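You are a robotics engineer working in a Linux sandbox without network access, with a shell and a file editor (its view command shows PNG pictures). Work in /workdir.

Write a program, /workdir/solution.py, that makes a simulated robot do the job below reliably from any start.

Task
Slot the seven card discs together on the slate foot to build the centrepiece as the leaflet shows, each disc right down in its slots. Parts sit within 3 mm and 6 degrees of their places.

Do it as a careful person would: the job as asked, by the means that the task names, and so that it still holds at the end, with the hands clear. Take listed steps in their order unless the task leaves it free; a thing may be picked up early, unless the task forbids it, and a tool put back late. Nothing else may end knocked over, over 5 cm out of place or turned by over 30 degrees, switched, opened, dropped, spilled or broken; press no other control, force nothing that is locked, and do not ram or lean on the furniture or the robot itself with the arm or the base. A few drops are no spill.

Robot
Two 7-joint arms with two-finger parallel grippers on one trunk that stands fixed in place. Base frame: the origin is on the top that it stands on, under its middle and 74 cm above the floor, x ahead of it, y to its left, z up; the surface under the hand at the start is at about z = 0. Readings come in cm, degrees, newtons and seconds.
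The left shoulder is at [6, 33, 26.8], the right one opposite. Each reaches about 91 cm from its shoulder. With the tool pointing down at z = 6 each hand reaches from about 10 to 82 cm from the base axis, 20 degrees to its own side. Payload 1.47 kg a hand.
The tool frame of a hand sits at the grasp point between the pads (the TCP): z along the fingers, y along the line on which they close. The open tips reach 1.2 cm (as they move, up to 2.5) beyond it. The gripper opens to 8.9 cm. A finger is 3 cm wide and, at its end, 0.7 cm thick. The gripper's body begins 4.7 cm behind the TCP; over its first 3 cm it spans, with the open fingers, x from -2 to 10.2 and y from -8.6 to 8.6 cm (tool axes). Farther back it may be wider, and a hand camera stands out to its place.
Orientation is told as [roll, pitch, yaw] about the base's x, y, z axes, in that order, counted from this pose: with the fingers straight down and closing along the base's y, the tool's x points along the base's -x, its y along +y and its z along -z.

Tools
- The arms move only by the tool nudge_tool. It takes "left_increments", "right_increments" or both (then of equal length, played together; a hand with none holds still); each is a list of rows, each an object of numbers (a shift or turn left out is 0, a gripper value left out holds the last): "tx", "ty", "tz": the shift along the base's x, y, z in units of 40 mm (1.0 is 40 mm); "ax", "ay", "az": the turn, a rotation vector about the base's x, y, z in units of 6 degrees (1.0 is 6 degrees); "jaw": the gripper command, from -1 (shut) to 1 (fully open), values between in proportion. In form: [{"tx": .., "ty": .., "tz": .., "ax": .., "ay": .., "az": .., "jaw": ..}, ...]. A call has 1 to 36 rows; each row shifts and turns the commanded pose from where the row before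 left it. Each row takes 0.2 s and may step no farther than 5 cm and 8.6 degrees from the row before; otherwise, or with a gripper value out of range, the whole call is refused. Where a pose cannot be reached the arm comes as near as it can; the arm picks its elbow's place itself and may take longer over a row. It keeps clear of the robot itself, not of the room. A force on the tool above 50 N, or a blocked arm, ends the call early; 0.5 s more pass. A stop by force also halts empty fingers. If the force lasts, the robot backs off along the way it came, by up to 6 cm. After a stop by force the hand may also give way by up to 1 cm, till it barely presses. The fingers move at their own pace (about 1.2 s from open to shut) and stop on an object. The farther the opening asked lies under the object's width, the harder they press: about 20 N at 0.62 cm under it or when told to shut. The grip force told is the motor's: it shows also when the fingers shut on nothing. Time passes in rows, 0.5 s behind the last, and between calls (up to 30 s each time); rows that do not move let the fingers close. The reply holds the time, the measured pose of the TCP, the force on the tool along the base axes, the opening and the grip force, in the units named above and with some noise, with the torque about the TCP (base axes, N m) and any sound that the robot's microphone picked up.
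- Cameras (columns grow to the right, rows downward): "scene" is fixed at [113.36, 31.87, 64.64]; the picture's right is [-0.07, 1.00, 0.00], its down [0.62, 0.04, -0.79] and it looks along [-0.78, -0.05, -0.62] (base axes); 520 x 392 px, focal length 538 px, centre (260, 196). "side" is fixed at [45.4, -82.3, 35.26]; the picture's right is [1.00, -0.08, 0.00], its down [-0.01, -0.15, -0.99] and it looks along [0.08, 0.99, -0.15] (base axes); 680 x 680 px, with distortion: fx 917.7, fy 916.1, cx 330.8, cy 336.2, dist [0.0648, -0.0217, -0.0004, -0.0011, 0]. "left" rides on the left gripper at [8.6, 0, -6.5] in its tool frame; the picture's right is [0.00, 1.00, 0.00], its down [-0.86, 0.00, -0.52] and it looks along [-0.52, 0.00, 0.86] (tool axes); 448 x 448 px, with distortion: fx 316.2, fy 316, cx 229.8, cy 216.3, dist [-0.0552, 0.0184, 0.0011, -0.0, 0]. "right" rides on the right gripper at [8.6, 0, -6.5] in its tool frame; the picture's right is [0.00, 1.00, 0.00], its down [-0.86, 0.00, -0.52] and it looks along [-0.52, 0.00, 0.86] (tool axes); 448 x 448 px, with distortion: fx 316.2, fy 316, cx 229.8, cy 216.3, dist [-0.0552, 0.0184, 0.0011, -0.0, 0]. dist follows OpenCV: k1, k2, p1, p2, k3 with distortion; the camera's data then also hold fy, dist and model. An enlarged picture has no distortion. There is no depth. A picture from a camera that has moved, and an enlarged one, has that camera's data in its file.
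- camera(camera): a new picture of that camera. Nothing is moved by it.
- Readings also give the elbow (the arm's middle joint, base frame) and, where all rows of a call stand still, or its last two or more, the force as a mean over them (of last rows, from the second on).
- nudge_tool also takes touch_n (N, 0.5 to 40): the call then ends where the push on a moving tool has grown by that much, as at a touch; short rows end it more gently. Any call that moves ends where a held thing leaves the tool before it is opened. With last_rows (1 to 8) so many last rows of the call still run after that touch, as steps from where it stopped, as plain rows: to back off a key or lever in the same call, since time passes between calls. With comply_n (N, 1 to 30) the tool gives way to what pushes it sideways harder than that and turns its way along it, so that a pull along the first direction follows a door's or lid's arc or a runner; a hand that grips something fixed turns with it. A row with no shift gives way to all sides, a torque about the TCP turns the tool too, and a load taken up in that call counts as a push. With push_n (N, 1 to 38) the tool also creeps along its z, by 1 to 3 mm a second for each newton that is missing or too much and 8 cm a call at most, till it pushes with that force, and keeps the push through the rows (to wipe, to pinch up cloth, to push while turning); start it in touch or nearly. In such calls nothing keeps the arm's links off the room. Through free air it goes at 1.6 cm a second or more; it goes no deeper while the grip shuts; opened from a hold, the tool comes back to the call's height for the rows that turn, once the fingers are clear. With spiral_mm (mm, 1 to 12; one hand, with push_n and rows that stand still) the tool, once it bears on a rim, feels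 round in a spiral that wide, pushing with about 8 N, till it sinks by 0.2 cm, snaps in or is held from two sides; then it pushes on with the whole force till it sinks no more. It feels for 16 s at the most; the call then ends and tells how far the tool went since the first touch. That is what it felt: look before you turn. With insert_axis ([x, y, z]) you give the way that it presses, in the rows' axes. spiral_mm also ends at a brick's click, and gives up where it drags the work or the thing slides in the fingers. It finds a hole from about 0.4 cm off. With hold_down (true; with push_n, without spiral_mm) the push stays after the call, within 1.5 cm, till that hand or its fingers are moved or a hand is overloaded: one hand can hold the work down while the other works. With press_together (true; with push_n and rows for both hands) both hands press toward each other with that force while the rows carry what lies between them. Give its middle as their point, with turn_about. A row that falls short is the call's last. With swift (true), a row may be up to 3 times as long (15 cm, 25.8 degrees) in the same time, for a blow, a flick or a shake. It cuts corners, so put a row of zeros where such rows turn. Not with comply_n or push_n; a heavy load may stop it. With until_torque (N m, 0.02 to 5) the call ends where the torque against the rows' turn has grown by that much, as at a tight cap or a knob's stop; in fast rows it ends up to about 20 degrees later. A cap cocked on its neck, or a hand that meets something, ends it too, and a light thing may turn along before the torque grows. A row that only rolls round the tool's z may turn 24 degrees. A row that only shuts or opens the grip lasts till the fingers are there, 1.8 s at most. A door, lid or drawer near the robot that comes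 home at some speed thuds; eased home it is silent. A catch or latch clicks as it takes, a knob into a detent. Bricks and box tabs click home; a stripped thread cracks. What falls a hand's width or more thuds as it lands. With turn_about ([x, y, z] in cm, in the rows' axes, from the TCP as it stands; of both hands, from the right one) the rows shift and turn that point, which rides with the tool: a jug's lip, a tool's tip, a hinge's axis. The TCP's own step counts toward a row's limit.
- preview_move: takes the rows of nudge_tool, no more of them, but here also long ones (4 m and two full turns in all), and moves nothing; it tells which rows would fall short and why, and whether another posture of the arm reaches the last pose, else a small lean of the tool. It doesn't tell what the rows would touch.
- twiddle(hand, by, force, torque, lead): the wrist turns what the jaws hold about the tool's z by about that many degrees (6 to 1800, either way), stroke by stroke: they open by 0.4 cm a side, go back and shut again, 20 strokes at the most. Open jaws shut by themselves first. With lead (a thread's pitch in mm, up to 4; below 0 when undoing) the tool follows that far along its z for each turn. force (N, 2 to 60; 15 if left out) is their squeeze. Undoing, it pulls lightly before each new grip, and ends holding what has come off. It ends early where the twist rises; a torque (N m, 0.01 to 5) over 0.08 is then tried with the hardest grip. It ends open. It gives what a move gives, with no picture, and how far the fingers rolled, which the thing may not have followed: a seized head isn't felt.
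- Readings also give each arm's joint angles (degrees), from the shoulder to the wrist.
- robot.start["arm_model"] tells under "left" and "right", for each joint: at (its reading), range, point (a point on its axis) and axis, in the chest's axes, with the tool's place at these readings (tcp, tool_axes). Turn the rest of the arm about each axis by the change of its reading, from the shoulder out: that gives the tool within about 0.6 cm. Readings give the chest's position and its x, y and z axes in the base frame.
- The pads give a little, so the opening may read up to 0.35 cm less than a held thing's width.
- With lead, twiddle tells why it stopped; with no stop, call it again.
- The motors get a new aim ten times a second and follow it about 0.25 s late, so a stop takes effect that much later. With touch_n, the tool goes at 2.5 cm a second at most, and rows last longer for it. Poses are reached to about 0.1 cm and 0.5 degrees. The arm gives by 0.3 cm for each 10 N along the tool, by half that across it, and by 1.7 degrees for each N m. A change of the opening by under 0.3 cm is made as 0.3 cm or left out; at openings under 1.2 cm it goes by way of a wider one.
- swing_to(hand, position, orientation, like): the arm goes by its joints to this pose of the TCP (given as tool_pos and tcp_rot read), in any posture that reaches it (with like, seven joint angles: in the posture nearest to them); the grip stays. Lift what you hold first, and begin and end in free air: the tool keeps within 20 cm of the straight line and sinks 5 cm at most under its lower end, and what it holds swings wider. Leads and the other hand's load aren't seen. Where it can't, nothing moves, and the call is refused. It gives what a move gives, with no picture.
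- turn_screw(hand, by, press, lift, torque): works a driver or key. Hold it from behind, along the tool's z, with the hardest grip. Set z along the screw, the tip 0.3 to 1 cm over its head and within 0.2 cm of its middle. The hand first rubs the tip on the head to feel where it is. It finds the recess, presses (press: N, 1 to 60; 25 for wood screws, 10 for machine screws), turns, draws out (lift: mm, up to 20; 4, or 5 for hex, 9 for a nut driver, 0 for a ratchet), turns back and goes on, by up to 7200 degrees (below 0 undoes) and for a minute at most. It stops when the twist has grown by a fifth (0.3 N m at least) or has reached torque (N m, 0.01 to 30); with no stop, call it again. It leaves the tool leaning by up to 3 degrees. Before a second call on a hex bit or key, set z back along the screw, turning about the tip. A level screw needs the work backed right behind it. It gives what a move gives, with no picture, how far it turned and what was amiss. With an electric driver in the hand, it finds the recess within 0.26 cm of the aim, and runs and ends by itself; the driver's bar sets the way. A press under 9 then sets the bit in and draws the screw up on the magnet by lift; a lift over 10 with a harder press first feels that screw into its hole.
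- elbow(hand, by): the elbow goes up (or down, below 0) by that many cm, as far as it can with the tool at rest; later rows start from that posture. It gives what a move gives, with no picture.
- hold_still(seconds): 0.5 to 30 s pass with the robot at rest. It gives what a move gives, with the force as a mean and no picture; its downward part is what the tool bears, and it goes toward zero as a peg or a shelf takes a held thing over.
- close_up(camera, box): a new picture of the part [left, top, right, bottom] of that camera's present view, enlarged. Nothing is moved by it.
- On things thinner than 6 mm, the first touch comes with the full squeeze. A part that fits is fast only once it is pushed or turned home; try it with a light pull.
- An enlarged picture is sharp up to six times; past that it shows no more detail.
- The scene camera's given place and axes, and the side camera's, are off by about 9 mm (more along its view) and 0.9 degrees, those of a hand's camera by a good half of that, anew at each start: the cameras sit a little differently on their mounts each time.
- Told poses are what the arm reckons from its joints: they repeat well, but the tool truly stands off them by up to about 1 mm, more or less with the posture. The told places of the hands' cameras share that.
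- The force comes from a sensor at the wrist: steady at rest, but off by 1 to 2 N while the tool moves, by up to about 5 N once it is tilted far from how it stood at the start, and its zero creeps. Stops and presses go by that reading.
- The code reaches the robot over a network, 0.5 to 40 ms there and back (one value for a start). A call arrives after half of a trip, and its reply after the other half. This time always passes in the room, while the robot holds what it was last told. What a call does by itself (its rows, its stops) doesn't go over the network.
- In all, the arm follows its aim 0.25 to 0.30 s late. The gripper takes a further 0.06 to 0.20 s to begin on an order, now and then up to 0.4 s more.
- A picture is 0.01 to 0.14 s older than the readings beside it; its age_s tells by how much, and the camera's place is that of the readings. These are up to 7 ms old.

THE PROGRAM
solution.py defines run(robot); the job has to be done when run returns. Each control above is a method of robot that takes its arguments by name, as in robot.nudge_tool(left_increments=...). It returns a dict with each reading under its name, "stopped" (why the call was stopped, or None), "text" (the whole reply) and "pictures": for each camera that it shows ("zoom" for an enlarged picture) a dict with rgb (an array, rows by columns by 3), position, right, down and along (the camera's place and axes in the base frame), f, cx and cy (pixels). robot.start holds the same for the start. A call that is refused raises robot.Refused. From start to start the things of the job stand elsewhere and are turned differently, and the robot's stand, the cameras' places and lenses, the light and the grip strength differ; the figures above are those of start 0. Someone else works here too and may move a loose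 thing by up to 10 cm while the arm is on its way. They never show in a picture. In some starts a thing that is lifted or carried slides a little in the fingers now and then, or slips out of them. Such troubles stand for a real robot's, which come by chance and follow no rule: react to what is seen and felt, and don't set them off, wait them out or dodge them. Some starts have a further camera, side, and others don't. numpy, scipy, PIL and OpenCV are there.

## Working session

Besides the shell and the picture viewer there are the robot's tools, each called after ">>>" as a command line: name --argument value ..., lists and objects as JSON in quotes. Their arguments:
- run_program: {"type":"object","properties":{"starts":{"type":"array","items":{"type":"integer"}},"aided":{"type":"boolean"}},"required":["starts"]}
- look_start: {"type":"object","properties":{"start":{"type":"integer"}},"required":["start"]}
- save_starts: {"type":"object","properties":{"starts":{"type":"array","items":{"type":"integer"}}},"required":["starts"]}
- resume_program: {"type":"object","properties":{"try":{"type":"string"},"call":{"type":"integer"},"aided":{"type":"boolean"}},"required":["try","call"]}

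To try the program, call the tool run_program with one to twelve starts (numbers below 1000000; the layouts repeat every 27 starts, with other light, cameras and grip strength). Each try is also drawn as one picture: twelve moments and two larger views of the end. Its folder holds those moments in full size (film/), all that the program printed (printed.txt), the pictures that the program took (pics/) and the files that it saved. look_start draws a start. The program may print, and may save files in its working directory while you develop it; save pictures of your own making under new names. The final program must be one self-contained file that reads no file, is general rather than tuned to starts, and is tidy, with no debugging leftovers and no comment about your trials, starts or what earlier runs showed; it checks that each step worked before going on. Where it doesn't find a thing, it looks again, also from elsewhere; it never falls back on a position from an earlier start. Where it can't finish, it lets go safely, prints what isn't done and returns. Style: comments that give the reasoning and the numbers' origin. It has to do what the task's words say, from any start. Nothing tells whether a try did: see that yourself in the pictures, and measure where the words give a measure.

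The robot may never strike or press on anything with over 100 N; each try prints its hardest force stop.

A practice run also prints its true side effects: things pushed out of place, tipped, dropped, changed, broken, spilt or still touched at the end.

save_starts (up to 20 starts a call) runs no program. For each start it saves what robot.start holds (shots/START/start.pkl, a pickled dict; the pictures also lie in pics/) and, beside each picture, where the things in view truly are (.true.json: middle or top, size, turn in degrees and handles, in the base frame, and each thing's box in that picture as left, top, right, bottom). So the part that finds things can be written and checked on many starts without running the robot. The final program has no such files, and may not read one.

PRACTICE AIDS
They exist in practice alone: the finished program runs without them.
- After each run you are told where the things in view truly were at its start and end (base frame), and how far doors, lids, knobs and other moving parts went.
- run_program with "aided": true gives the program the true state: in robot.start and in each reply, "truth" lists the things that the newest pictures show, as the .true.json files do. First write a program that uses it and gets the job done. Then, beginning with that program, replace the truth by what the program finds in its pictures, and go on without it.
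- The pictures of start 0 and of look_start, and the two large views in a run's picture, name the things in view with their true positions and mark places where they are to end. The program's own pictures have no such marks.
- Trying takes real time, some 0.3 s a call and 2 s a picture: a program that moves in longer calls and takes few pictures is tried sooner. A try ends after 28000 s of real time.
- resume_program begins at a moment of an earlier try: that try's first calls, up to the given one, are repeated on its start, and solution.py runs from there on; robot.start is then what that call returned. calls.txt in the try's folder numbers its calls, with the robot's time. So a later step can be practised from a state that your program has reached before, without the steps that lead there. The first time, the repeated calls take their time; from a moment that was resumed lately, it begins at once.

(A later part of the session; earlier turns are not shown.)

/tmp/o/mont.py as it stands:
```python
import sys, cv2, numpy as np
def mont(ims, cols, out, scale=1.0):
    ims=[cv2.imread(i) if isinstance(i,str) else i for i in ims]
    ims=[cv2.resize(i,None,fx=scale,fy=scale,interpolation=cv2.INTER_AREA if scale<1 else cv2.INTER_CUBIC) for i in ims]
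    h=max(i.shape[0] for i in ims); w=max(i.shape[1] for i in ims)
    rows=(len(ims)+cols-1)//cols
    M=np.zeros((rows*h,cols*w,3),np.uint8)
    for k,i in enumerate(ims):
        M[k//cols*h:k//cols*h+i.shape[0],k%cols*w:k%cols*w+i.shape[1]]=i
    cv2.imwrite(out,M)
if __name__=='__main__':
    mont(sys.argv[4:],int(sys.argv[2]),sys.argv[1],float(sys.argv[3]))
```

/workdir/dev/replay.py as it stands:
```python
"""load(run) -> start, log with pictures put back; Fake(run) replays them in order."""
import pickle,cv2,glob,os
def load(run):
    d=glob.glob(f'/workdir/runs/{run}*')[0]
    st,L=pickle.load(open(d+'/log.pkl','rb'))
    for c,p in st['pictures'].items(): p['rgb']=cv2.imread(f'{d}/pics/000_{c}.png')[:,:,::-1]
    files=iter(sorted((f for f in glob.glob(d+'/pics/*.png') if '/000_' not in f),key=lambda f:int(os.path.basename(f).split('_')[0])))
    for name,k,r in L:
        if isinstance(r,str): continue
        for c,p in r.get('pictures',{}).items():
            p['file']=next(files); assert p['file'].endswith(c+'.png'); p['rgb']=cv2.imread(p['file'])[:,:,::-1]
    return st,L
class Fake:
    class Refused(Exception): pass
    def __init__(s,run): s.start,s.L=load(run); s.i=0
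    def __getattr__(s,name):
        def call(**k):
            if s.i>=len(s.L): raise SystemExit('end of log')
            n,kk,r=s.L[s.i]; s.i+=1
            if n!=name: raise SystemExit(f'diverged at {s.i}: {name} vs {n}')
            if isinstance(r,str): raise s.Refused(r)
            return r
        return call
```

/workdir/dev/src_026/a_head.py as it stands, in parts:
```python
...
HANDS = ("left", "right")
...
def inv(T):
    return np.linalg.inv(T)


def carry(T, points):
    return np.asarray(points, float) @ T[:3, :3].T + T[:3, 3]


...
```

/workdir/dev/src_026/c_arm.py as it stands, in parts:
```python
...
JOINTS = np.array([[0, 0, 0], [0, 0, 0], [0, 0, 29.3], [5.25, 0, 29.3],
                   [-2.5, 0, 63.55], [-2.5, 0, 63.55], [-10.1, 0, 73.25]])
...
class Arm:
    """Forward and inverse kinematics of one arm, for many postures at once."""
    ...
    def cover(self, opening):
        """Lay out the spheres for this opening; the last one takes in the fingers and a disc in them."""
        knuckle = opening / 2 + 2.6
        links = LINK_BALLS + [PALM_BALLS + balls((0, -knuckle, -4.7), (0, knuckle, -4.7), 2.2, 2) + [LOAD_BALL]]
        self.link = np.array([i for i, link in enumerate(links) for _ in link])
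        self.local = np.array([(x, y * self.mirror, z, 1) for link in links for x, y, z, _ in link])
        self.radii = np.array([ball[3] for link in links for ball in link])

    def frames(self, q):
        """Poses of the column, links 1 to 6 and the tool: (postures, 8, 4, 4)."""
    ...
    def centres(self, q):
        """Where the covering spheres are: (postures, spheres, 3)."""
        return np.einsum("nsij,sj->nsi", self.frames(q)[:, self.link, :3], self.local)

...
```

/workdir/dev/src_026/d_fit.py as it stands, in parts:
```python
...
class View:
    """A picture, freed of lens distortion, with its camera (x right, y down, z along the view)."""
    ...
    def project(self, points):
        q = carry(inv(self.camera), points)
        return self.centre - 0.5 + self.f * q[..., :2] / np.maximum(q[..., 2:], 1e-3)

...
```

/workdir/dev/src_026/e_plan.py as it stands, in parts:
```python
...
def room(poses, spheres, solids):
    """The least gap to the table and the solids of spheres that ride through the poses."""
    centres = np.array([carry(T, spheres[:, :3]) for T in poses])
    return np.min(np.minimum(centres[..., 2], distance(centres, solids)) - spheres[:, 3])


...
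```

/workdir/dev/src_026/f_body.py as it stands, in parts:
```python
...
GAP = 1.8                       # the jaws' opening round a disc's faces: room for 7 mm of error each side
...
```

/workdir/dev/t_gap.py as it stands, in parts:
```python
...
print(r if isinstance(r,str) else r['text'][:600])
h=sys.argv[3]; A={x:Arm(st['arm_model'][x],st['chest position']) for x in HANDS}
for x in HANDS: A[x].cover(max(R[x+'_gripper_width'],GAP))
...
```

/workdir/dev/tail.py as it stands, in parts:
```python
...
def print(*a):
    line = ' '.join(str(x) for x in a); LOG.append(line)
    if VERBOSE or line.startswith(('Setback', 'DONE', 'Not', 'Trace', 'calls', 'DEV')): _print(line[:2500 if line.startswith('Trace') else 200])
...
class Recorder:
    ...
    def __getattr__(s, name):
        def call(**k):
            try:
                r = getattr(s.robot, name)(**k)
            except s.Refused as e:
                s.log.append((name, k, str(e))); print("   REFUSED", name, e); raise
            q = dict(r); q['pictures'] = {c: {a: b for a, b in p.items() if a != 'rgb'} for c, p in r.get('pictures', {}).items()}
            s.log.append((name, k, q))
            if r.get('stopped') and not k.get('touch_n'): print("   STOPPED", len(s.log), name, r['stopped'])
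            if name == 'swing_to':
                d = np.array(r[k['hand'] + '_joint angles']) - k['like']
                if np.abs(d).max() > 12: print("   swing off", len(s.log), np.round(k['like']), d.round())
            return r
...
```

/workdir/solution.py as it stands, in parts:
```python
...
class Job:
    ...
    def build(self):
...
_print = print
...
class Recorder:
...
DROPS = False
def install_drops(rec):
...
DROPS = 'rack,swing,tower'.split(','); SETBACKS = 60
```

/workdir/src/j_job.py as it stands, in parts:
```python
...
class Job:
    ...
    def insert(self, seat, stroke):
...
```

```bash
cd /workdir && cat dev/t_wall.py dev/world.py dev/common.py; ls runs | tail -20; ls runs/028_start6 runs/028_start6/film | head -40; grep -l "leant" runs/*/* 2>/dev/null | head -20
```

```text
"""python3 dev/t_wall.py RUN call[,call] hand : plan view of the free area and the arm at those calls"""
import glob,sys,os
code=open(glob.glob(f'/workdir/runs/{sys.argv[1]}*/solution.py')[0]).read()
exec(compile(code,'sol','exec')); exec(open('/workdir/dev/replay.py').read())
fake=Fake(sys.argv[1]); calls=[int(c) for c in sys.argv[2].split(',')]; hand=sys.argv[3]
rec=Recorder(fake)
if DROPS: install_drops(rec)
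job=Job(rec); body=job.body; _call=Body.call
def call(self,control,**k):
    try: return _call(self,control,**k)
    finally:
        if fake.i in calls:
            p=self.planner(hand); q=self.joints(hand); arm=self.arms[hand]
            c=arm.centres(q)[0]; o=outside(c,p.area)+arm.radii; i=o.argmax()
            e=p.area.equations[(c[i,:2]@p.area.equations[:,:2].T+p.area.equations[:,2]).argmax()]
            ot=outside(c,ConvexHull(self.table))+arm.radii
            _print(fake.i,'overhang',o.max().round(1),'link',arm.link[i],c[i],'side',e,'beyond table',ot[i].round(1),'leaflet yaw',angles(job.leaflet.T)[0].round(1))
            n=job.leaflet.T[:2,1]; _print('   along leaflet y: arm',(c[:,:2]@n+arm.radii).max().round(1),'table',(self.table@n).max().round(1),'free',(self.free@n).max().round(1),'leaflet',(job.leaflet.T[:2,3]@n).round(1))
            im=np.full((700,700,3),255,np.uint8); px=lambda P:np.rint(np.c_[350-3*np.asarray(P)[...,1].ravel(),420-3*np.asarray(P)[...,0].ravel()]).astype(np.int32)
            cv2.fillPoly(im,[px(hull(self.table))],(200,200,120)); cv2.polylines(im,[px(p.area.points[p.area.vertices])],True,(0,150,0),2); cv2.polylines(im,[px(self.free)],True,(200,0,200),1)
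            for t in self.known(): cv2.polylines(im,[px(hull(corners(t.solids())[:,:2]))],True,(0,0,0),1)
            for h in HANDS:
                for s in self.spheres(h): cv2.circle(im,tuple(px(s[None])[0].tolist()),int(3*s[3]),(0,0,255) if h==hand else (150,150,150),1)
            cv2.putText(im,f'{sys.argv[1]} {fake.i}',(5,20),0,0.7,(0,0,0),2); cv2.imwrite(f'/workdir/view/wall_{sys.argv[1]}_{fake.i}.png',im)
            if fake.i==calls[-1]: raise SystemExit
Body.call=call
job.build()
"""a Job with the true places, for offline planning tests"""
import glob
for f in sorted(glob.glob('/workdir/src/*.py'))+['/workdir/dev/common.py']: exec(compile(open(f).read(),f,'exec'))
class Still:
    class Refused(Exception): pass
    def __init__(s,i): s.start=pickle.load(open(f'/workdir/shots/{i}/start.pkl','rb'))
def world(i):
    job=Job(Still(i)); t=truth(i)
    job.tower.T,job.racks[0].T,job.racks[1].T,job.leaflet.T=t['foot'],t.get(4),t.get(3),t.get('leaflet')
    b=job.body
    for c,v in b.lenses.items():
        if c in HANDS: v.in_front=fingers(b.tool(c),8.9)
        v.blank(np.vstack([TRUNK_BALLS,*[b.spheres(h,4 if h==c else 7) for h in HANDS]])); v.balance=table_tint(v)
        b.table=hull(np.vstack([b.table,table_spots(v)]))
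    for h in HANDS: b.arms[h].cover(GAP)
    job.lost=[]
    return job
import glob,pickle,sys,json,time
sys.path.insert(0,'/workdir/dev')
from mont import mont
def draw(view,parts,others=(),scale=2):
    im=cv2.resize(view.rgb[:,:,::-1],None,fx=scale,fy=scale,interpolation=cv2.INTER_CUBIC)
    for i,(plate,T) in enumerate(parts):
        pts,n=view.edges(plate,T,[*parts[:i],*parts[i+1:],*others])
        px=view.project(carry(T,pts)); o,w=view.nearest_edge(px,n,2)
        for p,oo,ww in zip(px,o,w):
            cv2.circle(im,tuple(np.rint(((p+0.5)*scale-0.5)*8).astype(int)),8,(0,255,0) if ww>0.1 and abs(oo)<1.3 else (0,0,255),-1,cv2.LINE_AA,3)
    return im
np.set_printoptions(precision=3,suppress=True,linewidth=170)
def truth(i):
    th=[]
    for j in [k for k in range(200) if k%27==i%27]:
        for f in glob.glob(f'/workdir/shots/{j}/pics/*.true.json'):
            for t in json.load(open(f))['things']:
                if 'size' in t and not any(u['name']==t['name'] and np.linalg.norm(np.subtract(u['centre'],t['centre']))<2 for u in th): th.append(t)
    out={'discs':[]}
    for t in th:
        T=pose(*t['centre'][:2],0,t['yaw'])
        if t['name']=='slate foot': out['foot']=T
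        elif t['name']=='leaflet': out['leaflet']=T
        elif t['name']=='disc rack': out[4 if t['size'][1]>18 else 3]=T
    return out
022_start12
022_start13
022_start15
022_start17
022_start2
022_start23
023_start12
024_start23
025_start12
025_start23
026_start18
026_start20
026_start24
026_start3
026_start4
026_start5
027_start18
028_start19
028_start25
028_start6
runs/028_start6:
calls.txt
film
film.png
full.txt
log.pkl
pics
printed.txt
solution.py

runs/028_start6/film:
00_0s.png
01_50s.png
02_98s.png
03_163s.png
04_258s.png
05_405s.png
06_654s.png
07_810s.png
08_915s.png
09_1041s.png
10_1233s.png
11_1478s.png
runs/009_start3/film.png
runs/021_start0/solution.py
runs/021_start1/solution.py
runs/021_start7/solution.py
runs/022_start12/solution.py
runs/022_start13/solution.py
runs/022_start15/solution.py
runs/022_start17/solution.py
runs/022_start2/solution.py
runs/022_start23/solution.py
runs/024_start23/solution.py
runs/025_start12/solution.py
runs/025_start23/log.pkl
runs/025_start23/solution.py
runs/026_start18/solution.py
runs/026_start20/solution.py
runs/026_start24/solution.py
runs/026_start3/solution.py
runs/026_start4/solution.py
runs/026_start5/solution.py
```

```bash
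cd /workdir && cat dev/mont.py; python3 dev/mont.py view/room.jpg 3 1.0 shots/6/pics/000_scene.png shots/19/pics/000_scene.png shots/25/pics/000_scene.png shots/0/pics/000_scene.png shots/1/pics/000_scene.png shots/7/pics/000_scene.png shots/12/pics/000_scene.png shots/13/pics/000_scene.png shots/4/pics/000_scene.png; cat shots/6/pics/000_scene.true.json | head -c 3000; ls shots/*/pics/*side.png | wc -l
```

```text
import sys, cv2, numpy as np
def mont(ims, cols, out, scale=1.0):
    ims=[cv2.imread(i) if isinstance(i,str) else i for i in ims]
    ims=[cv2.resize(i,None,fx=scale,fy=scale,interpolation=cv2.INTER_AREA if scale<1 else cv2.INTER_CUBIC) for i in ims]
    h=max(i.shape[0] for i in ims); w=max(i.shape[1] for i in ims)
    rows=(len(ims)+cols-1)//cols
    M=np.zeros((rows*h,cols*w,3),np.uint8)
    for k,i in enumerate(ims):
        M[k//cols*h:k//cols*h+i.shape[0],k%cols*w:k%cols*w+i.shape[1]]=i
    cv2.imwrite(out,M)
if __name__=='__main__':
    mont(sys.argv[4:],int(sys.argv[2]),sys.argv[1],float(sys.argv[3]))
{"time_s": 0.0, "things": [{"name": "slate foot", "centre": [48.0, 34.8, 2.8], "size": [12.0, 12.0, 5.5], "yaw": 21.0, "tilt": 0, "foot_top_z": [0.0, 5.5], "box": [217, 229, 285, 289]}, {"name": "slotted disc", "centre": [41.7, 16.3, 4.2], "size": [7.0, 0.2, 7.0], "yaw": 58.0, "tilt": 2, "foot_top_z": [0.6, 7.8], "box": [143, 192, 171, 224]}, {"name": "slotted disc", "centre": [55.6, 47.6, 4.2], "size": [7.0, 0.2, 7.0], "yaw": 41.0, "tilt": 2, "foot_top_z": [0.6, 7.8], "box": [308, 275, 336, 314]}, {"name": "slotted disc", "centre": [37.0, 19.2, 4.2], "size": [7.0, 0.2, 7.0], "yaw": 58.0, "tilt": 2, "foot_top_z": [0.6, 7.8], "box": [165, 176, 192, 207]}, {"name": "slotted disc", "centre": [62.8, 39.3, 4.2], "size": [7.0, 0.2, 7.0], "yaw": 41.0, "tilt":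 2, "foot_top_z": [0.6, 7.8], "box": [252, 307, 278, 349]}, {"name": "slotted disc", "centre": [46.4, 13.4, 4.2], "size": [7.0, 0.2, 7.0], "yaw": 58.0, "tilt": 2, "foot_top_z": [0.6, 7.8], "box": [120, 210, 148, 242]}, {"name": "slotted disc", "centre": [59.2, 43.4, 4.2], "size": [7.0, 0.2, 7.0], "yaw": 41.0, "tilt": 2, "foot_top_z": [0.6, 7.8], "box": [281, 290, 308, 331]}, {"name": "slotted disc", "centre": [32.4, 22.1, 4.2], "size": [7.0, 0.2, 7.0], "yaw": 58.0, "tilt": 2, "foot_top_z": [0.6, 7.8], "box": [185, 160, 212, 190]}, {"name": "leaflet", "centre": [37.0, 61.4, 13.3], "size": [42.0, 19.3, 26.5], "yaw": 41.0, "tilt": 0, "foot_top_z": [0.0, 26.5], "box": [293, 52, 520, 342]}, {"name": "disc rack", "centre": [39.4, 17.9, 0.8], "size": [7.0, 20.5, 1.6], "yaw": 58.0, "tilt": 0, "foot_top_z": [0.0, 1.6], "box": [116, 176, 220, 257]}, {"name": "disc rack", "centre": [59.3, 43.5, 0.8], "size": [7.0, 15.0, 1.6], "yaw": 41.0, "tilt": 0, "foot_top_z": [0.0, 1.6], "box": [243, 288, 343, 365]}]}40
```

View /workdir/view/room.jpg

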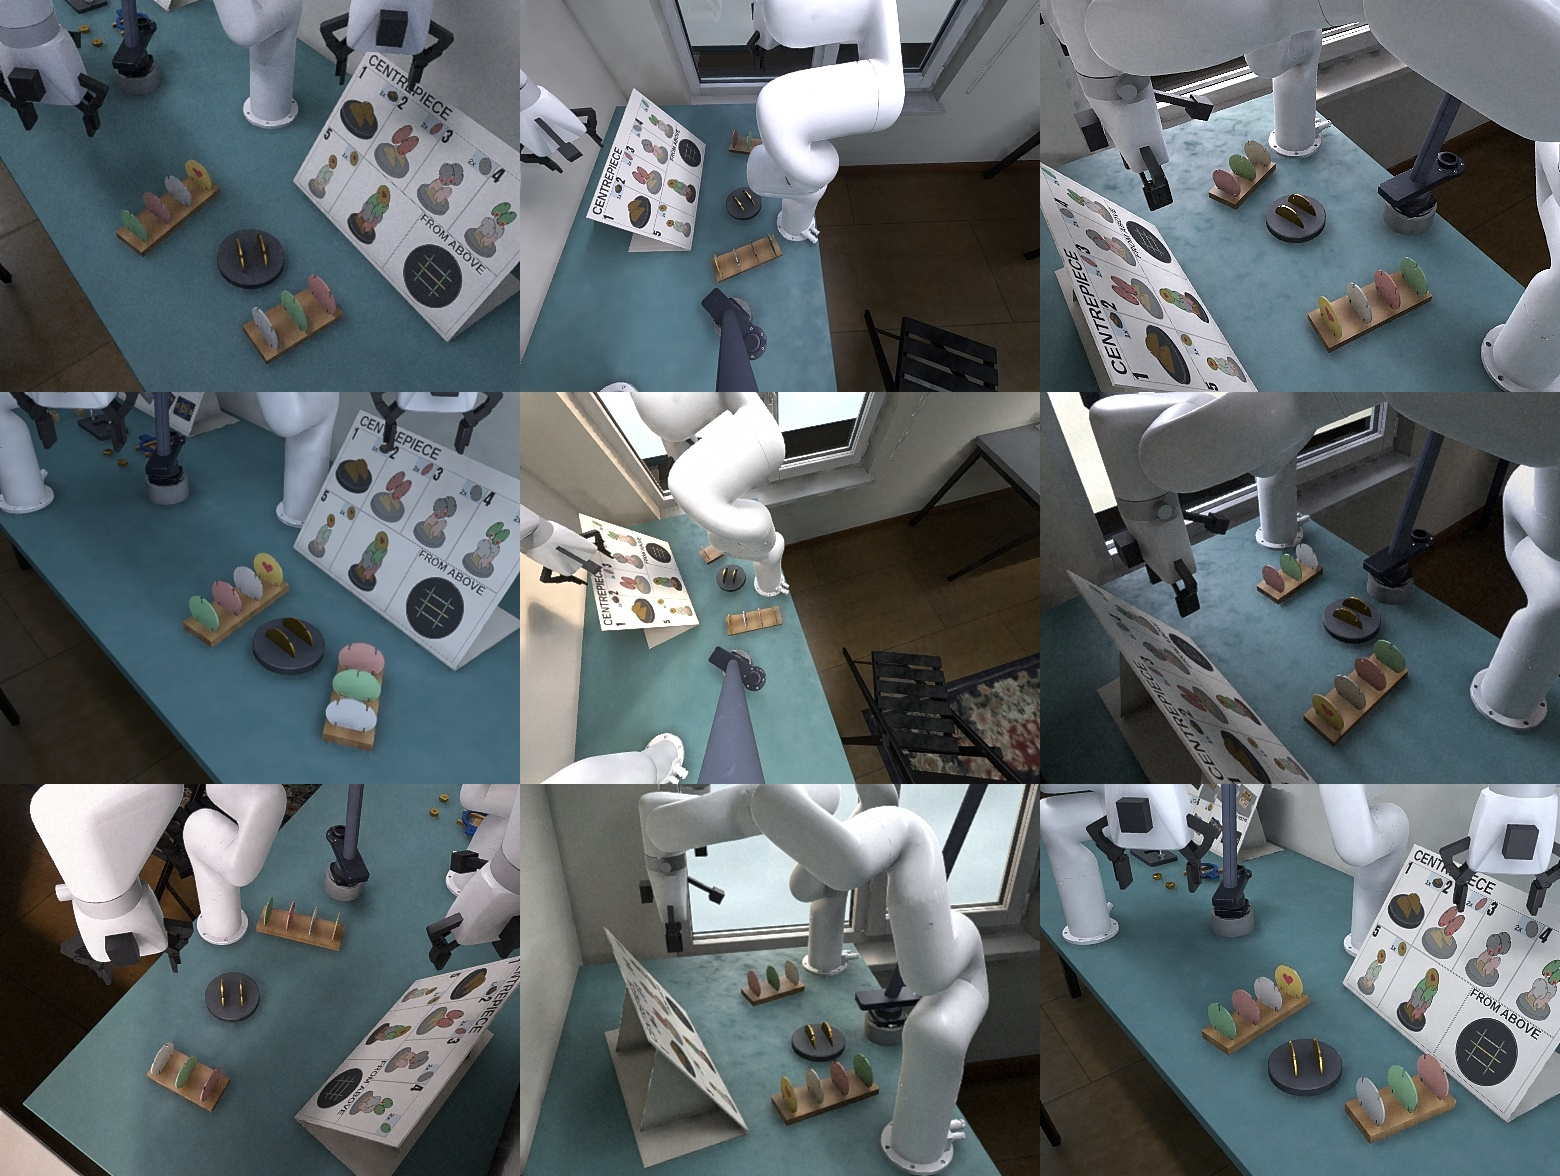

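```bash
cd /workdir && cat dev/replay.py; cat > dev/t_edge.py <<'EOF'
"""python3 dev/t_edge.py RUN : plan mosaic of all whole pictures projected on the table"""
import glob,sys,os
code=open(glob.glob(f'/workdir/runs/{sys.argv[1]}*/solution.py')[0]).read()
exec(compile(code,'sol','exec')); exec(open('/workdir/dev/replay.py').read())
fake=Fake(sys.argv[1]); rec=Recorder(fake)
if DROPS: install_drops(rec)
job=Job(rec); body=job.body; _ts=table_spots; views=[]
def table_spots(view):
    s=_ts(view); views.append((fake.i,view,s)); return s
try: job.build()
except BaseException as e: _print('end',repr(e)[:100])
pickle.dump(([(i,v.rgb,v.camera,v.f,v.centre,s) for i,v,s in views],job.leaflet.T,body.free),open(f'/workdir/view/edge_{sys.argv[1]}.pkl','wb'))
n=job.leaflet.T[:2,1]
for i,v,s in views:
    if len(s): _print(i,v.camera[:3,3],'max along',(s@n).max().round(1),s[(s@n).argmax()])
EOF
(timeout 550 python3 dev/t_edge.py 028_start6 > view/e6.txt 2>&1 &) ; timeout 550 python3 dev/t_edge.py 028_start19 > view/e19.txt 2>&1; sleep 5; grep -v "^DEV\|^Setb" view/e6.txt | tail -50; grep -v "^DEV\|^Setb" view/e19.txt | tail -40
```

```text
"""load(run) -> start, log with pictures put back; Fake(run) replays them in order."""
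import pickle,cv2,glob,os
def load(run):
    d=glob.glob(f'/workdir/runs/{run}*')[0]
    st,L=pickle.load(open(d+'/log.pkl','rb'))
    for c,p in st['pictures'].items(): p['rgb']=cv2.imread(f'{d}/pics/000_{c}.png')[:,:,::-1]
    files=iter(sorted((f for f in glob.glob(d+'/pics/*.png') if '/000_' not in f),key=lambda f:int(os.path.basename(f).split('_')[0])))
    for name,k,r in L:
        if isinstance(r,str): continue
        for c,p in r.get('pictures',{}).items():
            p['file']=next(files); assert p['file'].endswith(c+'.png'); p['rgb']=cv2.imread(p['file'])[:,:,::-1]
    return st,L
class Fake:
    class Refused(Exception): pass
    def __init__(s,run): s.start,s.L=load(run); s.i=0
    def __getattr__(s,name):
        def call(**k):
            if s.i>=len(s.L): raise SystemExit('end of log')
            n,kk,r=s.L[s.i]; s.i+=1
            if n!=name: raise SystemExit(f'diverged at {s.i}: {name} vs {n}')
            if isinstance(r,str): raise s.Refused(r)
            return r
        return call
DONE 827.1
5 [-11.26  -5.16  77.77] max along 50.4 [55.74 13.85]
6 [37.61 -1.05 44.49] max along 53.7 [76.24 -3.77]
7 [ 26.46 -53.49  44.43] max along 51.0 [ 86.71 -19.1 ]
11 [  6.14 -12.61  44.46] max along 25.1 [30.49  3.87]
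16 [18.35  5.17 44.39] max along 22.6 [28.33  2.59]
21 [ 56.97 -32.89  44.45] max along 21.9 [ 58.09 -30.96]
119 [15.54 -9.04 44.61] max along 29.0 [ 73.59 -37.46]
215 [ 25.19 -65.29  44.55] max along 50.1 [ 90.23 -24.33]
299 [ 47.24 -54.67  44.58] max along 32.5 [ 66.61 -24.65]
357 [ 24.18 -11.34  44.41] max along 17.5 [13.62 11.1 ]
439 [33.28 -6.57 44.39] max along 37.8 [33.89 18.97]
458 [34.29 -3.   44.54] max along 30.7 [23.47 19.76]
478 [39.51 -4.36 44.64] max along 32.5 [27.32 18.33]
```

```bash
cd /workdir && sleep 200; cat view/e6.txt | grep -v "^DEV\|^Setb" | tail -50; ls view/edge*; pgrep -af t_edge
```

```text
632 [ 56.58 -19.92  48.81] max along 27.5 [-26.62  12.92]
635 [45.21 14.31 44.51] max along 30.1 [15.03 54.65]
639 [64.75 23.64 44.54] max along 37.4 [-26.9   26.04]
642 [53.65 50.34 44.51] max along 20.4 [-28.23   1.75]
645 [17.19 12.26 44.28] max along 38.8 [-39.99  16.01]
649 [ 26.3  -26.73  44.34] max along 18.3 [-28.59  -1.31]
652 [16.91 49.61 44.5 ] max along 44.1 [ 3.15 62.69]
655 [47.33 63.53 44.54] max along 41.3 [44.59 96.82]
658 [  0.9  -58.08  44.33] max along 32.7 [-79.26 -28.22]
661 [59.85 33.81 44.53] max along -7.6 [70.51 54.24]
666 [104.19  44.25  80.2 ] max along 35.7 [-0.13 48.31]
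667 [59.85 33.78 44.53] max along -7.7 [70.51 54.21]
671 [44.97 53.56 44.52] max along 17.1 [19.51 41.03]
675 [19.48 66.46 44.49] max along 37.9 [35.26 83.71]
678 [60.56 44.82 44.45] max along 34.2 [-36.87  12.55]
681 [28.3  17.17 44.64] max along 39.3 [-27.81  27.79]
685 [ 20.79 -15.34  44.55] max along 26.3 [-86.76 -43.89]
690 [ 2.8  13.51 44.5 ] max along 41.6 [-7.26 49.78]
693 [-27.26  12.52  44.47] max along 41.0 [-22.1   35.32]
698 [44.54 71.26 44.61] max along 40.5 [43.96 95.19]
702 [ 12.12 -51.    44.28] max along 14.3 [-46.13 -22.9 ]
705 [104.19  44.25  80.2 ] max along 35.8 [-0.48 48.06]
706 [ 2.57 14.18 49.21] max along 41.0 [-26.22  31.52]
707 [ 12.12 -51.    44.28] max along 14.3 [-46.68 -23.39]
711 [45.03 53.4  44.5 ] max along 17.1 [19.63 41.22]
715 [19.44 66.31 44.55] max along 37.9 [34.91 83.41]
718 [54.02 36.79 44.55] max along 9.5 [29.59 40.04]
721 [ 23.76 -41.23  44.35] max along 22.2 [-10.29  20.64]
724 [19.82 -3.31 44.49] max along 39.5 [-13.92  40.86]
728 [44.4  71.27 44.51] max along 40.3 [44.07 95.11]
732 [-10.58  42.72  44.54] max along 45.1 [ 1.94 62.88]
736 [-19.68  21.03  44.57] max along 44.9 [22.98 81.92]
741 [53.39 57.39 44.5 ] max along 30.0 [53.84 90.06]
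745 [-38.99 -62.42  44.34] max along -13.5 [-60.34 -73.58]
746 [104.19  44.25  80.2 ] max along 35.9 [-1.54 47.32]
747 [53.38 57.4  44.49] max along 30.0 [54.15 90.38]
748 [-38.99 -62.42  44.34] max along -13.5 [-60.35 -73.57]
751 [42.36 53.17 44.48] max along 17.8 [19.23 41.74]
767 [46.14 13.83 44.51] max along 40.1 [ 8.67 62.33]
873 [58.89 37.89 44.48] max along 16.9 [-40.84 -14.44]
932 [42.12 46.94 44.53] max along 21.9 [15.88 44.26]
941 [59.69 37.33 44.53] max along 40.0 [-4.86 49.75]
944 [52.25 62.44 44.52] max along 39.1 [-38.97  17.39]
947 [71.25 21.26 44.54] max along 33.1 [-29.84  17.52]
950 [60.14 -0.76 44.5 ] max along 15.5 [-29.91  -6.38]
953 [42.18 17.23 44.5 ] max along 40.5 [ 8.05 62.35]
956 [32.09 81.99 44.51] max along 45.5 [12.15 72.86]
960 [40.7  70.71 44.51] max along 33.7 [50.64 92.08]
963 [53.74 48.19 44.52] max along 8.3 [63.74 69.69]
966 [49.16 22.54 44.54] max along -9.4 [56.19 38.77]
view/edge_028_start19.pkl
view/edge_028_start6.pkl
```

```bash
cd /workdir && cat > dev/t_mosaic.py <<'EOF'
import sys,pickle,cv2,numpy as np
out=[]
for run in sys.argv[1:]:
    V,L,free=pickle.load(open(f'/workdir/view/edge_{run}.pkl','rb'))
    n=L[:2,1]; t=L[:2,0]
    best=sorted([v for v in V if len(v[5])],key=lambda v:-(v[5]@n).max())[:3]
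    for i,rgb,cam,f,c,s in best:
        im=np.ascontiguousarray(rgb[:,:,::-1])
        def pr(P):
            q=(P-cam[:3,3])@cam[:3,:3]; ok=q[:,2]>1; return (c+f*q[:,:2]/np.maximum(q[:,2:],1e-3))[ok]
        m=(s@n).max()
        for d,col in ((0,(0,0,255)),(-5,(0,255,255)),(5,(255,0,0))):
            P=np.array([[*(n*(m+d)+t*a),0] for a in np.arange(-150,150,2.)])
            for p in pr(P):
                if np.abs(p).max()<2000: cv2.circle(im,tuple(np.rint(p).astype(int)),1,col,-1)
        cv2.putText(im,f'{run} {i} {m:.1f}',(5,20),0,0.6,(0,255,0),2)
        out.append(cv2.resize(im,(500,500)))
cv2.imwrite('/workdir/view/room.jpg',np.vstack([np.hstack(out[k:k+3]) for k in range(0,len(out),3)]))
EOF
python3 dev/t_mosaic.py 028_start6 028_start19
```

```text
(no output)
```

View /workdir/view/room.jpg

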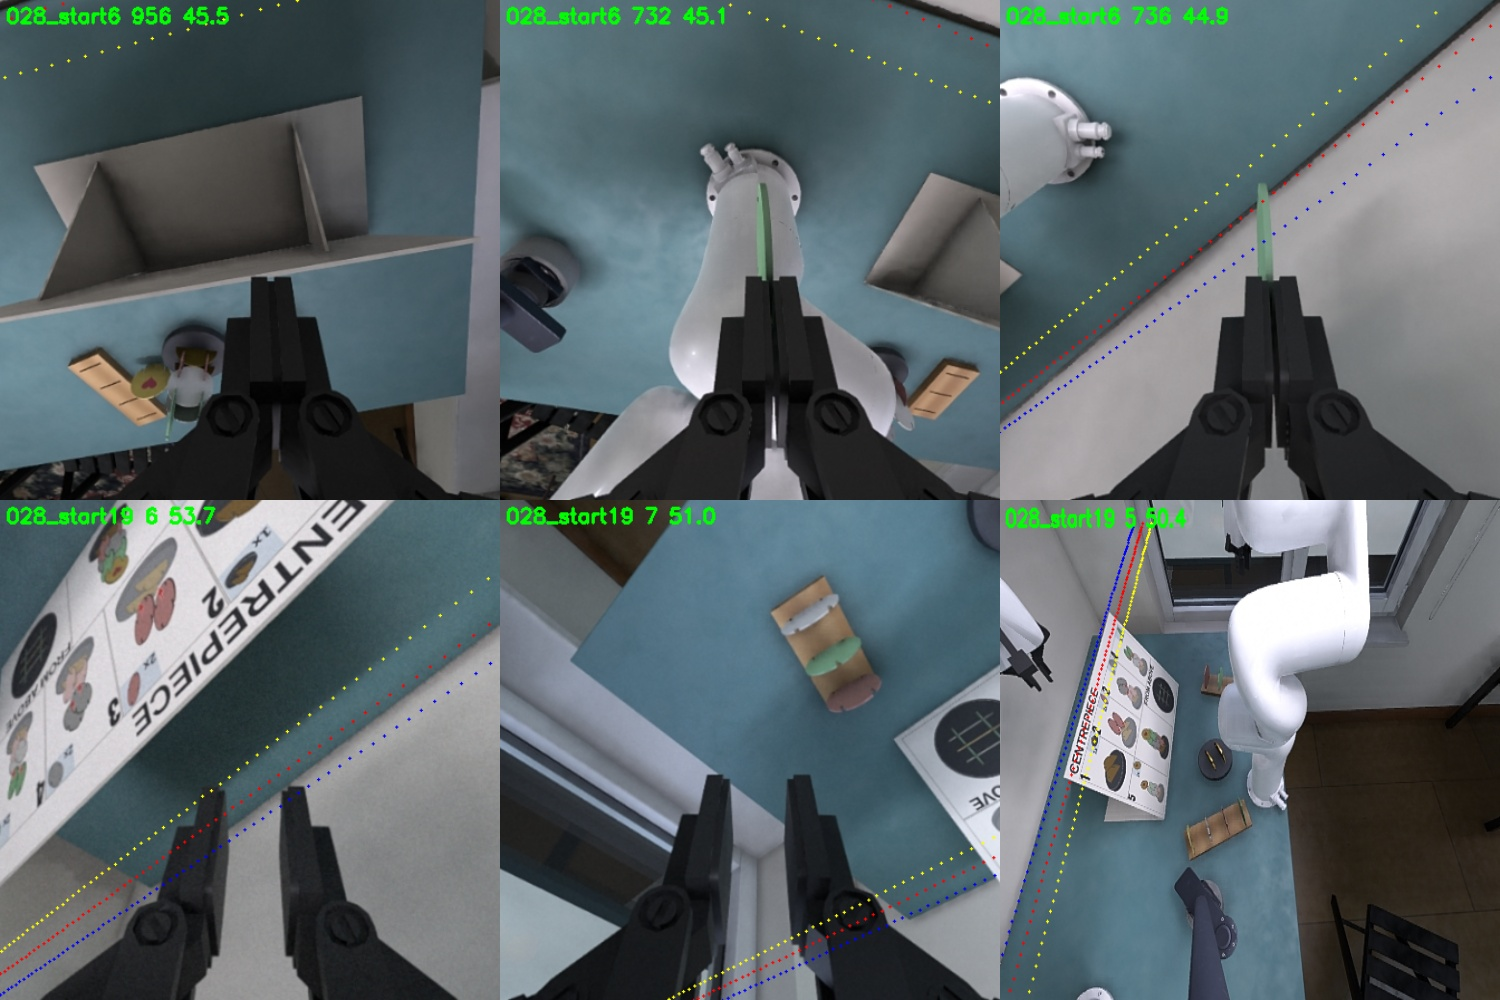

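```bash
cd /workdir && cat > dev/t_contact.py <<'EOF'
import glob,sys,pickle
for f in sorted(glob.glob('/workdir/src/*.py')): exec(compile(open(f).read(),f,'exec'))
np.set_printoptions(precision=1,suppress=True,linewidth=170)
for run,calls in (('028_start6',(553,704)),('028_start19',(245,))):
    st,L=pickle.load(open(f'/workdir/runs/{run}/log.pkl','rb')); V,Lf,free=pickle.load(open(f'/workdir/view/edge_{run}.pkl','rb')); n=Lf[:2,1]
    arm=Arm(st['arm_model']['left'],st['chest position']); arm.cover(GAP)
    for c in calls:
        for i in range(c-2,c+2):
            name,k,r=L[i-1]
            if isinstance(r,str): print(i,name,'refused',r); continue
            q=np.array(r['left_joint angles']); s=arm.centres(q)[0]; a=s[:,:2]@n+arm.radii
            print(run,i,name,k.get('hand',list(k)[0]),'reach',a.max().round(1),'link',arm.link[a.argmax()],s[a.argmax()],'q',q,'|',r['stopped'])
            if name=='swing_to' and k['hand']=='left':
                p=next(L[j][2] for j in range(i-2,0,-1) if not isinstance(L[j][2],str)); path=np.linspace(p['left_joint angles'],k['like'],11)
                print('     like',np.array(k['like']),'reach along path',(arm.centres(path)[:,:,:2]@n+arm.radii).max(1))
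            if i==c: print('     TEXT',r['text'][:400].replace('\n',' / '))
    # the highest reaches without contact
    R=[]
    for i,(name,k,r) in enumerate(L):
        if not isinstance(r,str):
            q=np.array(r['left_joint angles']); s=arm.centres(q)[0]; a=s[:,:2]@n+arm.radii; R.append((round(a.max(),1),int(arm.link[a.argmax()]),int(s[a.argmax(),2])))
    print(sorted(set(R))[::-1][:14])
EOF
python3 dev/t_contact.py; grep -n "leant" -r runs/028*/calls.txt | head
```

```text
028_start6 551 swing_to left reach 46.0 link 7 [-0.  59.3 47.7] q [159.2 -83.5  21.8 119.7  33.8 138.3 -32.8] | NoneTraceback (most recent call last):
  File "/workdir/dev/t_contact.py", line 14, in <module>
    p=next(L[j][2] for j in range(i-2,0,-1) if not isinstance(L[j][2],str)); path=np.linspace(p['left_joint angles'],k['like'],11)
                                                                                              ~^^^^^^^^^^^^^^^^^^^^^
KeyError: 'left_joint angles'
```

```bash
cd /workdir && sed -i "s/if not isinstance(L\[j\]\[2\],str))/if not isinstance(L[j][2],str) and 'left_joint angles' in L[j][2])/; s/            if isinstance(r,str): print(i,name,'refused',r); continue/            if isinstance(r,str) or 'left_joint angles' not in r: print(i,name); continue/; s/        if not isinstance(r,str):$/        if not isinstance(r,str) and 'left_joint angles' in r:/" dev/t_contact.py && python3 dev/t_contact.py
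```

```text
028_start6 551 swing_to left reach 46.0 link 7 [-0.  59.3 47.7] q [159.2 -83.5  21.8 119.7  33.8 138.3 -32.8] | None
     like [160.6 -83.1  22.2 120.   33.8 137.5 -31.5] reach along path [46. 46. 46. 46. 46. 46. 46. 46. 46. 46. 46.]
028_start6 552 swing_to left reach 41.0 link 4 [ 3.3 52.5 68.6] q [ 65.5 -37.5 -18.5  50.7 -37.4 161.6 -77.6] | None
     like [ 67.1 -37.8 -17.9  50.6 -38.1 162.2 -76. ] reach along path [46.  45.  42.8 39.3 37.7 36.9 37.  38.3 38.8 40.  40.9]
028_start6 553 swing_to left reach 42.4 link 4 [ 4.9 55.9 65.9] q [ 72.3 -47.7 -15.3  64.  -33.4 160.2 -62.2] | stopped (left hand): the arm was blocked; the commanded pose is now the measured one
     like [ 91.7 -71.6  -8.2  91.4 -21.9 158.6 -23.5] reach along path [41.  41.6 42.1 42.5 42.7 42.9 43.1 43.4 43.6 43.6 43.5]
     TEXT time: 811.3 / left_tool_pos: [15.38, 47.87, 59.78] / left_tcp_rot: [0.8, -0.3, 87.6] / left_ft_force: [0.4, 0.0, -0.4] / left_moment: [-0.02, 0.09, -0.01] / left_gripper_width: 0.0 / left_grip_force: 18.5 / left_joint angles: [72.3, -47.7, -15.3, 64.0, -33.4, 160.2, -62.2] / left_elbow: [1.8, 50.79, 50.3] / right_tool_pos: [48.22, -21.64, 42.48] / right_tcp_rot: [0.1, 0.1, -165.1] / right_ft_force: [-0.3, 0.6, 0.0] / rig
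554 camera
702 camera
028_start6 703 swing_to left reach 36.8 link 4 [-3.7 40.  54.7] q [ 13.9 -34.4  15.1 107.3  12.7 104.  128.1] | None
     like [ 16.  -34.1  13.9 107.3  12.  103.9 128.9] reach along path [29.8 28.1 26.8 26.1 26.1 26.6 27.8 29.4 31.6 34.1 36.9]
028_start6 704 swing_to left reach 42.8 link 3 [-4.  47.6 50.7] q [ 62.6 -45.6  23.6 115.9  19.6 105.1 124.4] | stopped (left hand): the arm was blocked; the commanded pose is now the measured one
     like [ 95.1 -58.2  33.  123.8  29.1 107.4 116. ] reach along path [36.8 37.8 39.2 40.5 42.1 43.3 44.1 44.5 44.4 43.8 43. ]
     TEXT time: 1040.9 / left_tool_pos: [-3.62, 8.59, 43.06] / left_tcp_rot: [0.0, -2.5, -140.8] / left_ft_force: [0.1, 0.0, -0.6] / left_moment: [-0.01, 0.04, -0.01] / left_gripper_width: 0.24 / left_grip_force: 18.4 / left_joint angles: [62.6, -45.6, 23.6, 115.9, 19.6, 105.1, 124.4] / left_elbow: [-4.0, 47.6, 50.7] / right_tool_pos: [4.32, -47.61, 37.98] / right_tcp_rot: [-0.1, 0.0, 160.0] / right_ft_force: [-0.1, 0.5, 0.1] / ri
705 camera
[(np.float64(46.1), 7, 47), (np.float64(46.0), 7, 47), (np.float64(46.0), 7, 39), (np.float64(44.2), 4, 50), (np.float64(44.0), 4, 50), (np.float64(43.9), 4, 50), (np.float64(43.6), 4, 50), (np.float64(43.5), 4, 50), (np.float64(43.4), 4, 50), (np.float64(42.8), 3, 50), (np.float64(42.6), 7, 45), (np.float64(42.5), 7, 62), (np.float64(42.5), 3, 51), (np.float64(42.5), 3, 50)]
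028_start19 243 hold_still seconds reach 44.1 link 6 [48.   6.2 46.2] q [ 41.9   6.9 -12.  104.6  55.5 106.1 133.4] | None
244 close_up
028_start19 245 nudge_tool left_increments reach 52.1 link 4 [30.9 36.3 50.3] q [-40.1  30.6  86.9 107.9  32.2  85.8 150.4] | stopped in row 1 (left hand): the arm was blocked (forearm on something outside); the commanded pose is now the measured one
     TEXT time: 340.9 / left_tool_pos: [28.63, -4.85, 35.49] / left_tcp_rot: [-63.7, -11.5, -65.9] / left_ft_force: [0.4, 0.1, 0.4] / left_moment: [0.01, 0.0, -0.02] / left_gripper_width: 2.4 / left_grip_force: 0.2 / left_joint angles: [-40.1, 30.6, 86.9, 107.9, 32.2, 85.8, 150.4] / left_elbow: [21.01, 38.8, 51.92] / right_tool_pos: [16.26, -11.58, 30.17] / right_tcp_rot: [-14.7, -39.8, 33.4] / right_ft_force: [0.3, 0.5, -0.2] / r
028_start19 246 nudge_tool left_increments reach 51.8 link 4 [19.3 48.5 49.3] q [-70.   33.9 114.1 133.5  48.9  58.7 140.8] | stopped in row 6 (left hand): the arm was blocked (forearm on something outside); the commanded pose is now the measured one
[(np.float64(52.1), 7, 47), (np.float64(52.1), 4, 50), (np.float64(52.0), 7, 47), (np.float64(51.8), 4, 49), (np.float64(51.7), 4, 50), (np.float64(51.6), 4, 50), (np.float64(46.8), 6, 63), (np.float64(46.4), 6, 75), (np.float64(46.2), 6, 55), (np.float64(46.0), 6, 53), (np.float64(45.9), 6, 53), (np.float64(45.6), 7, 51), (np.float64(45.5), 7, 51), (np.float64(44.1), 6, 49)]
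```

```bash
cd /workdir && cat > dev/t_contact2.py <<'EOF'
import glob,sys,pickle
for f in sorted(glob.glob('/workdir/src/*.py')): exec(compile(open(f).read(),f,'exec'))
sys.path.insert(0,'/workdir/dev'); from mont import mont
np.set_printoptions(precision=2,suppress=True,linewidth=170)
for run,calls in (('028_start6',(553,704)),('028_start19',(245,246))):
    st,L=pickle.load(open(f'/workdir/runs/{run}/log.pkl','rb')); V,Lf,free=pickle.load(open(f'/workdir/view/edge_{run}.pkl','rb')); n=Lf[:3,1]
    arm=Arm(st['arm_model']['left'],st['chest position']); arm.cover(GAP)
    for c in calls:
        q=np.array(L[c-1][2]['left_joint angles']); F=arm.frames(q)[0]
        print(run,c,'mirror',arm.mirror,'n in link3',n@F[3,:3,:3],'link4',n@F[4,:3,:3],'elbow along',np.array(L[c-1][2]['left_elbow'])@n, 'model elbow',carry(F[3],JOINTS[3])@n)
    nc=[]
    for i,(name,k,r) in enumerate(L):
        if not isinstance(r,str) and 'left_joint angles' in r:
            q=np.array(r['left_joint angles']); F=arm.frames(q)[0]; e=carry(F[3],JOINTS[3])@n
            nc.append((round(e,0),*np.round(n@F[3,:3,:3],1).tolist()))
    print(sorted(set(nc))[::-1][:10])
ims=[]
for i,c in ((19,'scene'),(13,'scene'),(1,'scene'),(0,'side'),(13,'side'),(19,'side')):
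    st=pickle.load(open(f'/workdir/shots/{i}/start.pkl','rb'))
    if c not in st['pictures']: continue
    v=View(st['pictures'][c]); im=np.ascontiguousarray(v.rgb[:,:,::-1])
    for h,col in zip(HANDS,((0,0,255),(0,200,0))):
        arm=Arm(st['arm_model'][h],st['chest position']); s=arm.centres(np.array(st[h+'_joint angles']))[0]
        d=carry(inv(v.camera),s)[:,2]
        for p,dd,r in zip(v.project(s),d,arm.radii):
            if dd>r+1: cv2.circle(im,np.rint(p).astype(int),round(v.f*r/dd),col,1)
    ims.append(cv2.resize(im,(520,round(520*im.shape[0]/im.shape[1]))))
mont(ims,3,'/workdir/view/room.jpg')
EOF
python3 dev/t_contact2.py
```

```text
028_start6 553 mirror -1.0 n in link3 [-0.7  -0.24  0.67] link4 [-0.91 -0.24 -0.33] elbow along 36.23025356287801 model elbow 36.287877250287316
028_start6 704 mirror -1.0 n in link3 [-0.51 -0.51  0.69] link4 [-0.4  -0.51 -0.76] elbow along 37.79676206262455 model elbow 37.799117546139485
[(np.float64(38.0), -0.5, -0.5, 0.7), (np.float64(38.0), -0.7, 0.2, 0.7), (np.float64(38.0), -0.7, 0.0, 0.7), (np.float64(37.0), -0.7, 0.2, 0.7), (np.float64(37.0), -0.7, 0.0, 0.7), (np.float64(36.0), -0.3, -0.8, 0.6), (np.float64(36.0), -0.7, -0.2, 0.7), (np.float64(35.0), -0.3, -0.8, 0.6), (np.float64(34.0), -0.6, 0.6, 0.6), (np.float64(33.0), -0.3, -0.8, 0.5)]
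028_start19 245 mirror -1.0 n in link3 [0.   0.86 0.51] link4 [-0.49  0.86 -0.15] elbow along 41.70309690186832 model elbow 41.6439912486022
028_start19 246 mirror -1.0 n in link3 [0.12 0.86 0.49] link4 [-0.44  0.86 -0.25] elbow along 41.84410360999783 model elbow 41.84758728481878
[(np.float64(42.0), 0.1, 0.9, 0.5), (np.float64(42.0), 0.0, 0.9, 0.5), (np.float64(41.0), 0.0, 0.9, 0.5), (np.float64(31.0), -0.6, 0.8, 0.2), (np.float64(31.0), -0.6, 0.7, 0.2), (np.float64(30.0), 0.3, 1.0, 0.1), (np.float64(30.0), 0.3, 1.0, 0.0), (np.float64(30.0), -0.5, 0.8, 0.2), (np.float64(30.0), -0.6, 0.7, 0.2), (np.float64(29.0), 0.4, 0.9, -0.0)]
```

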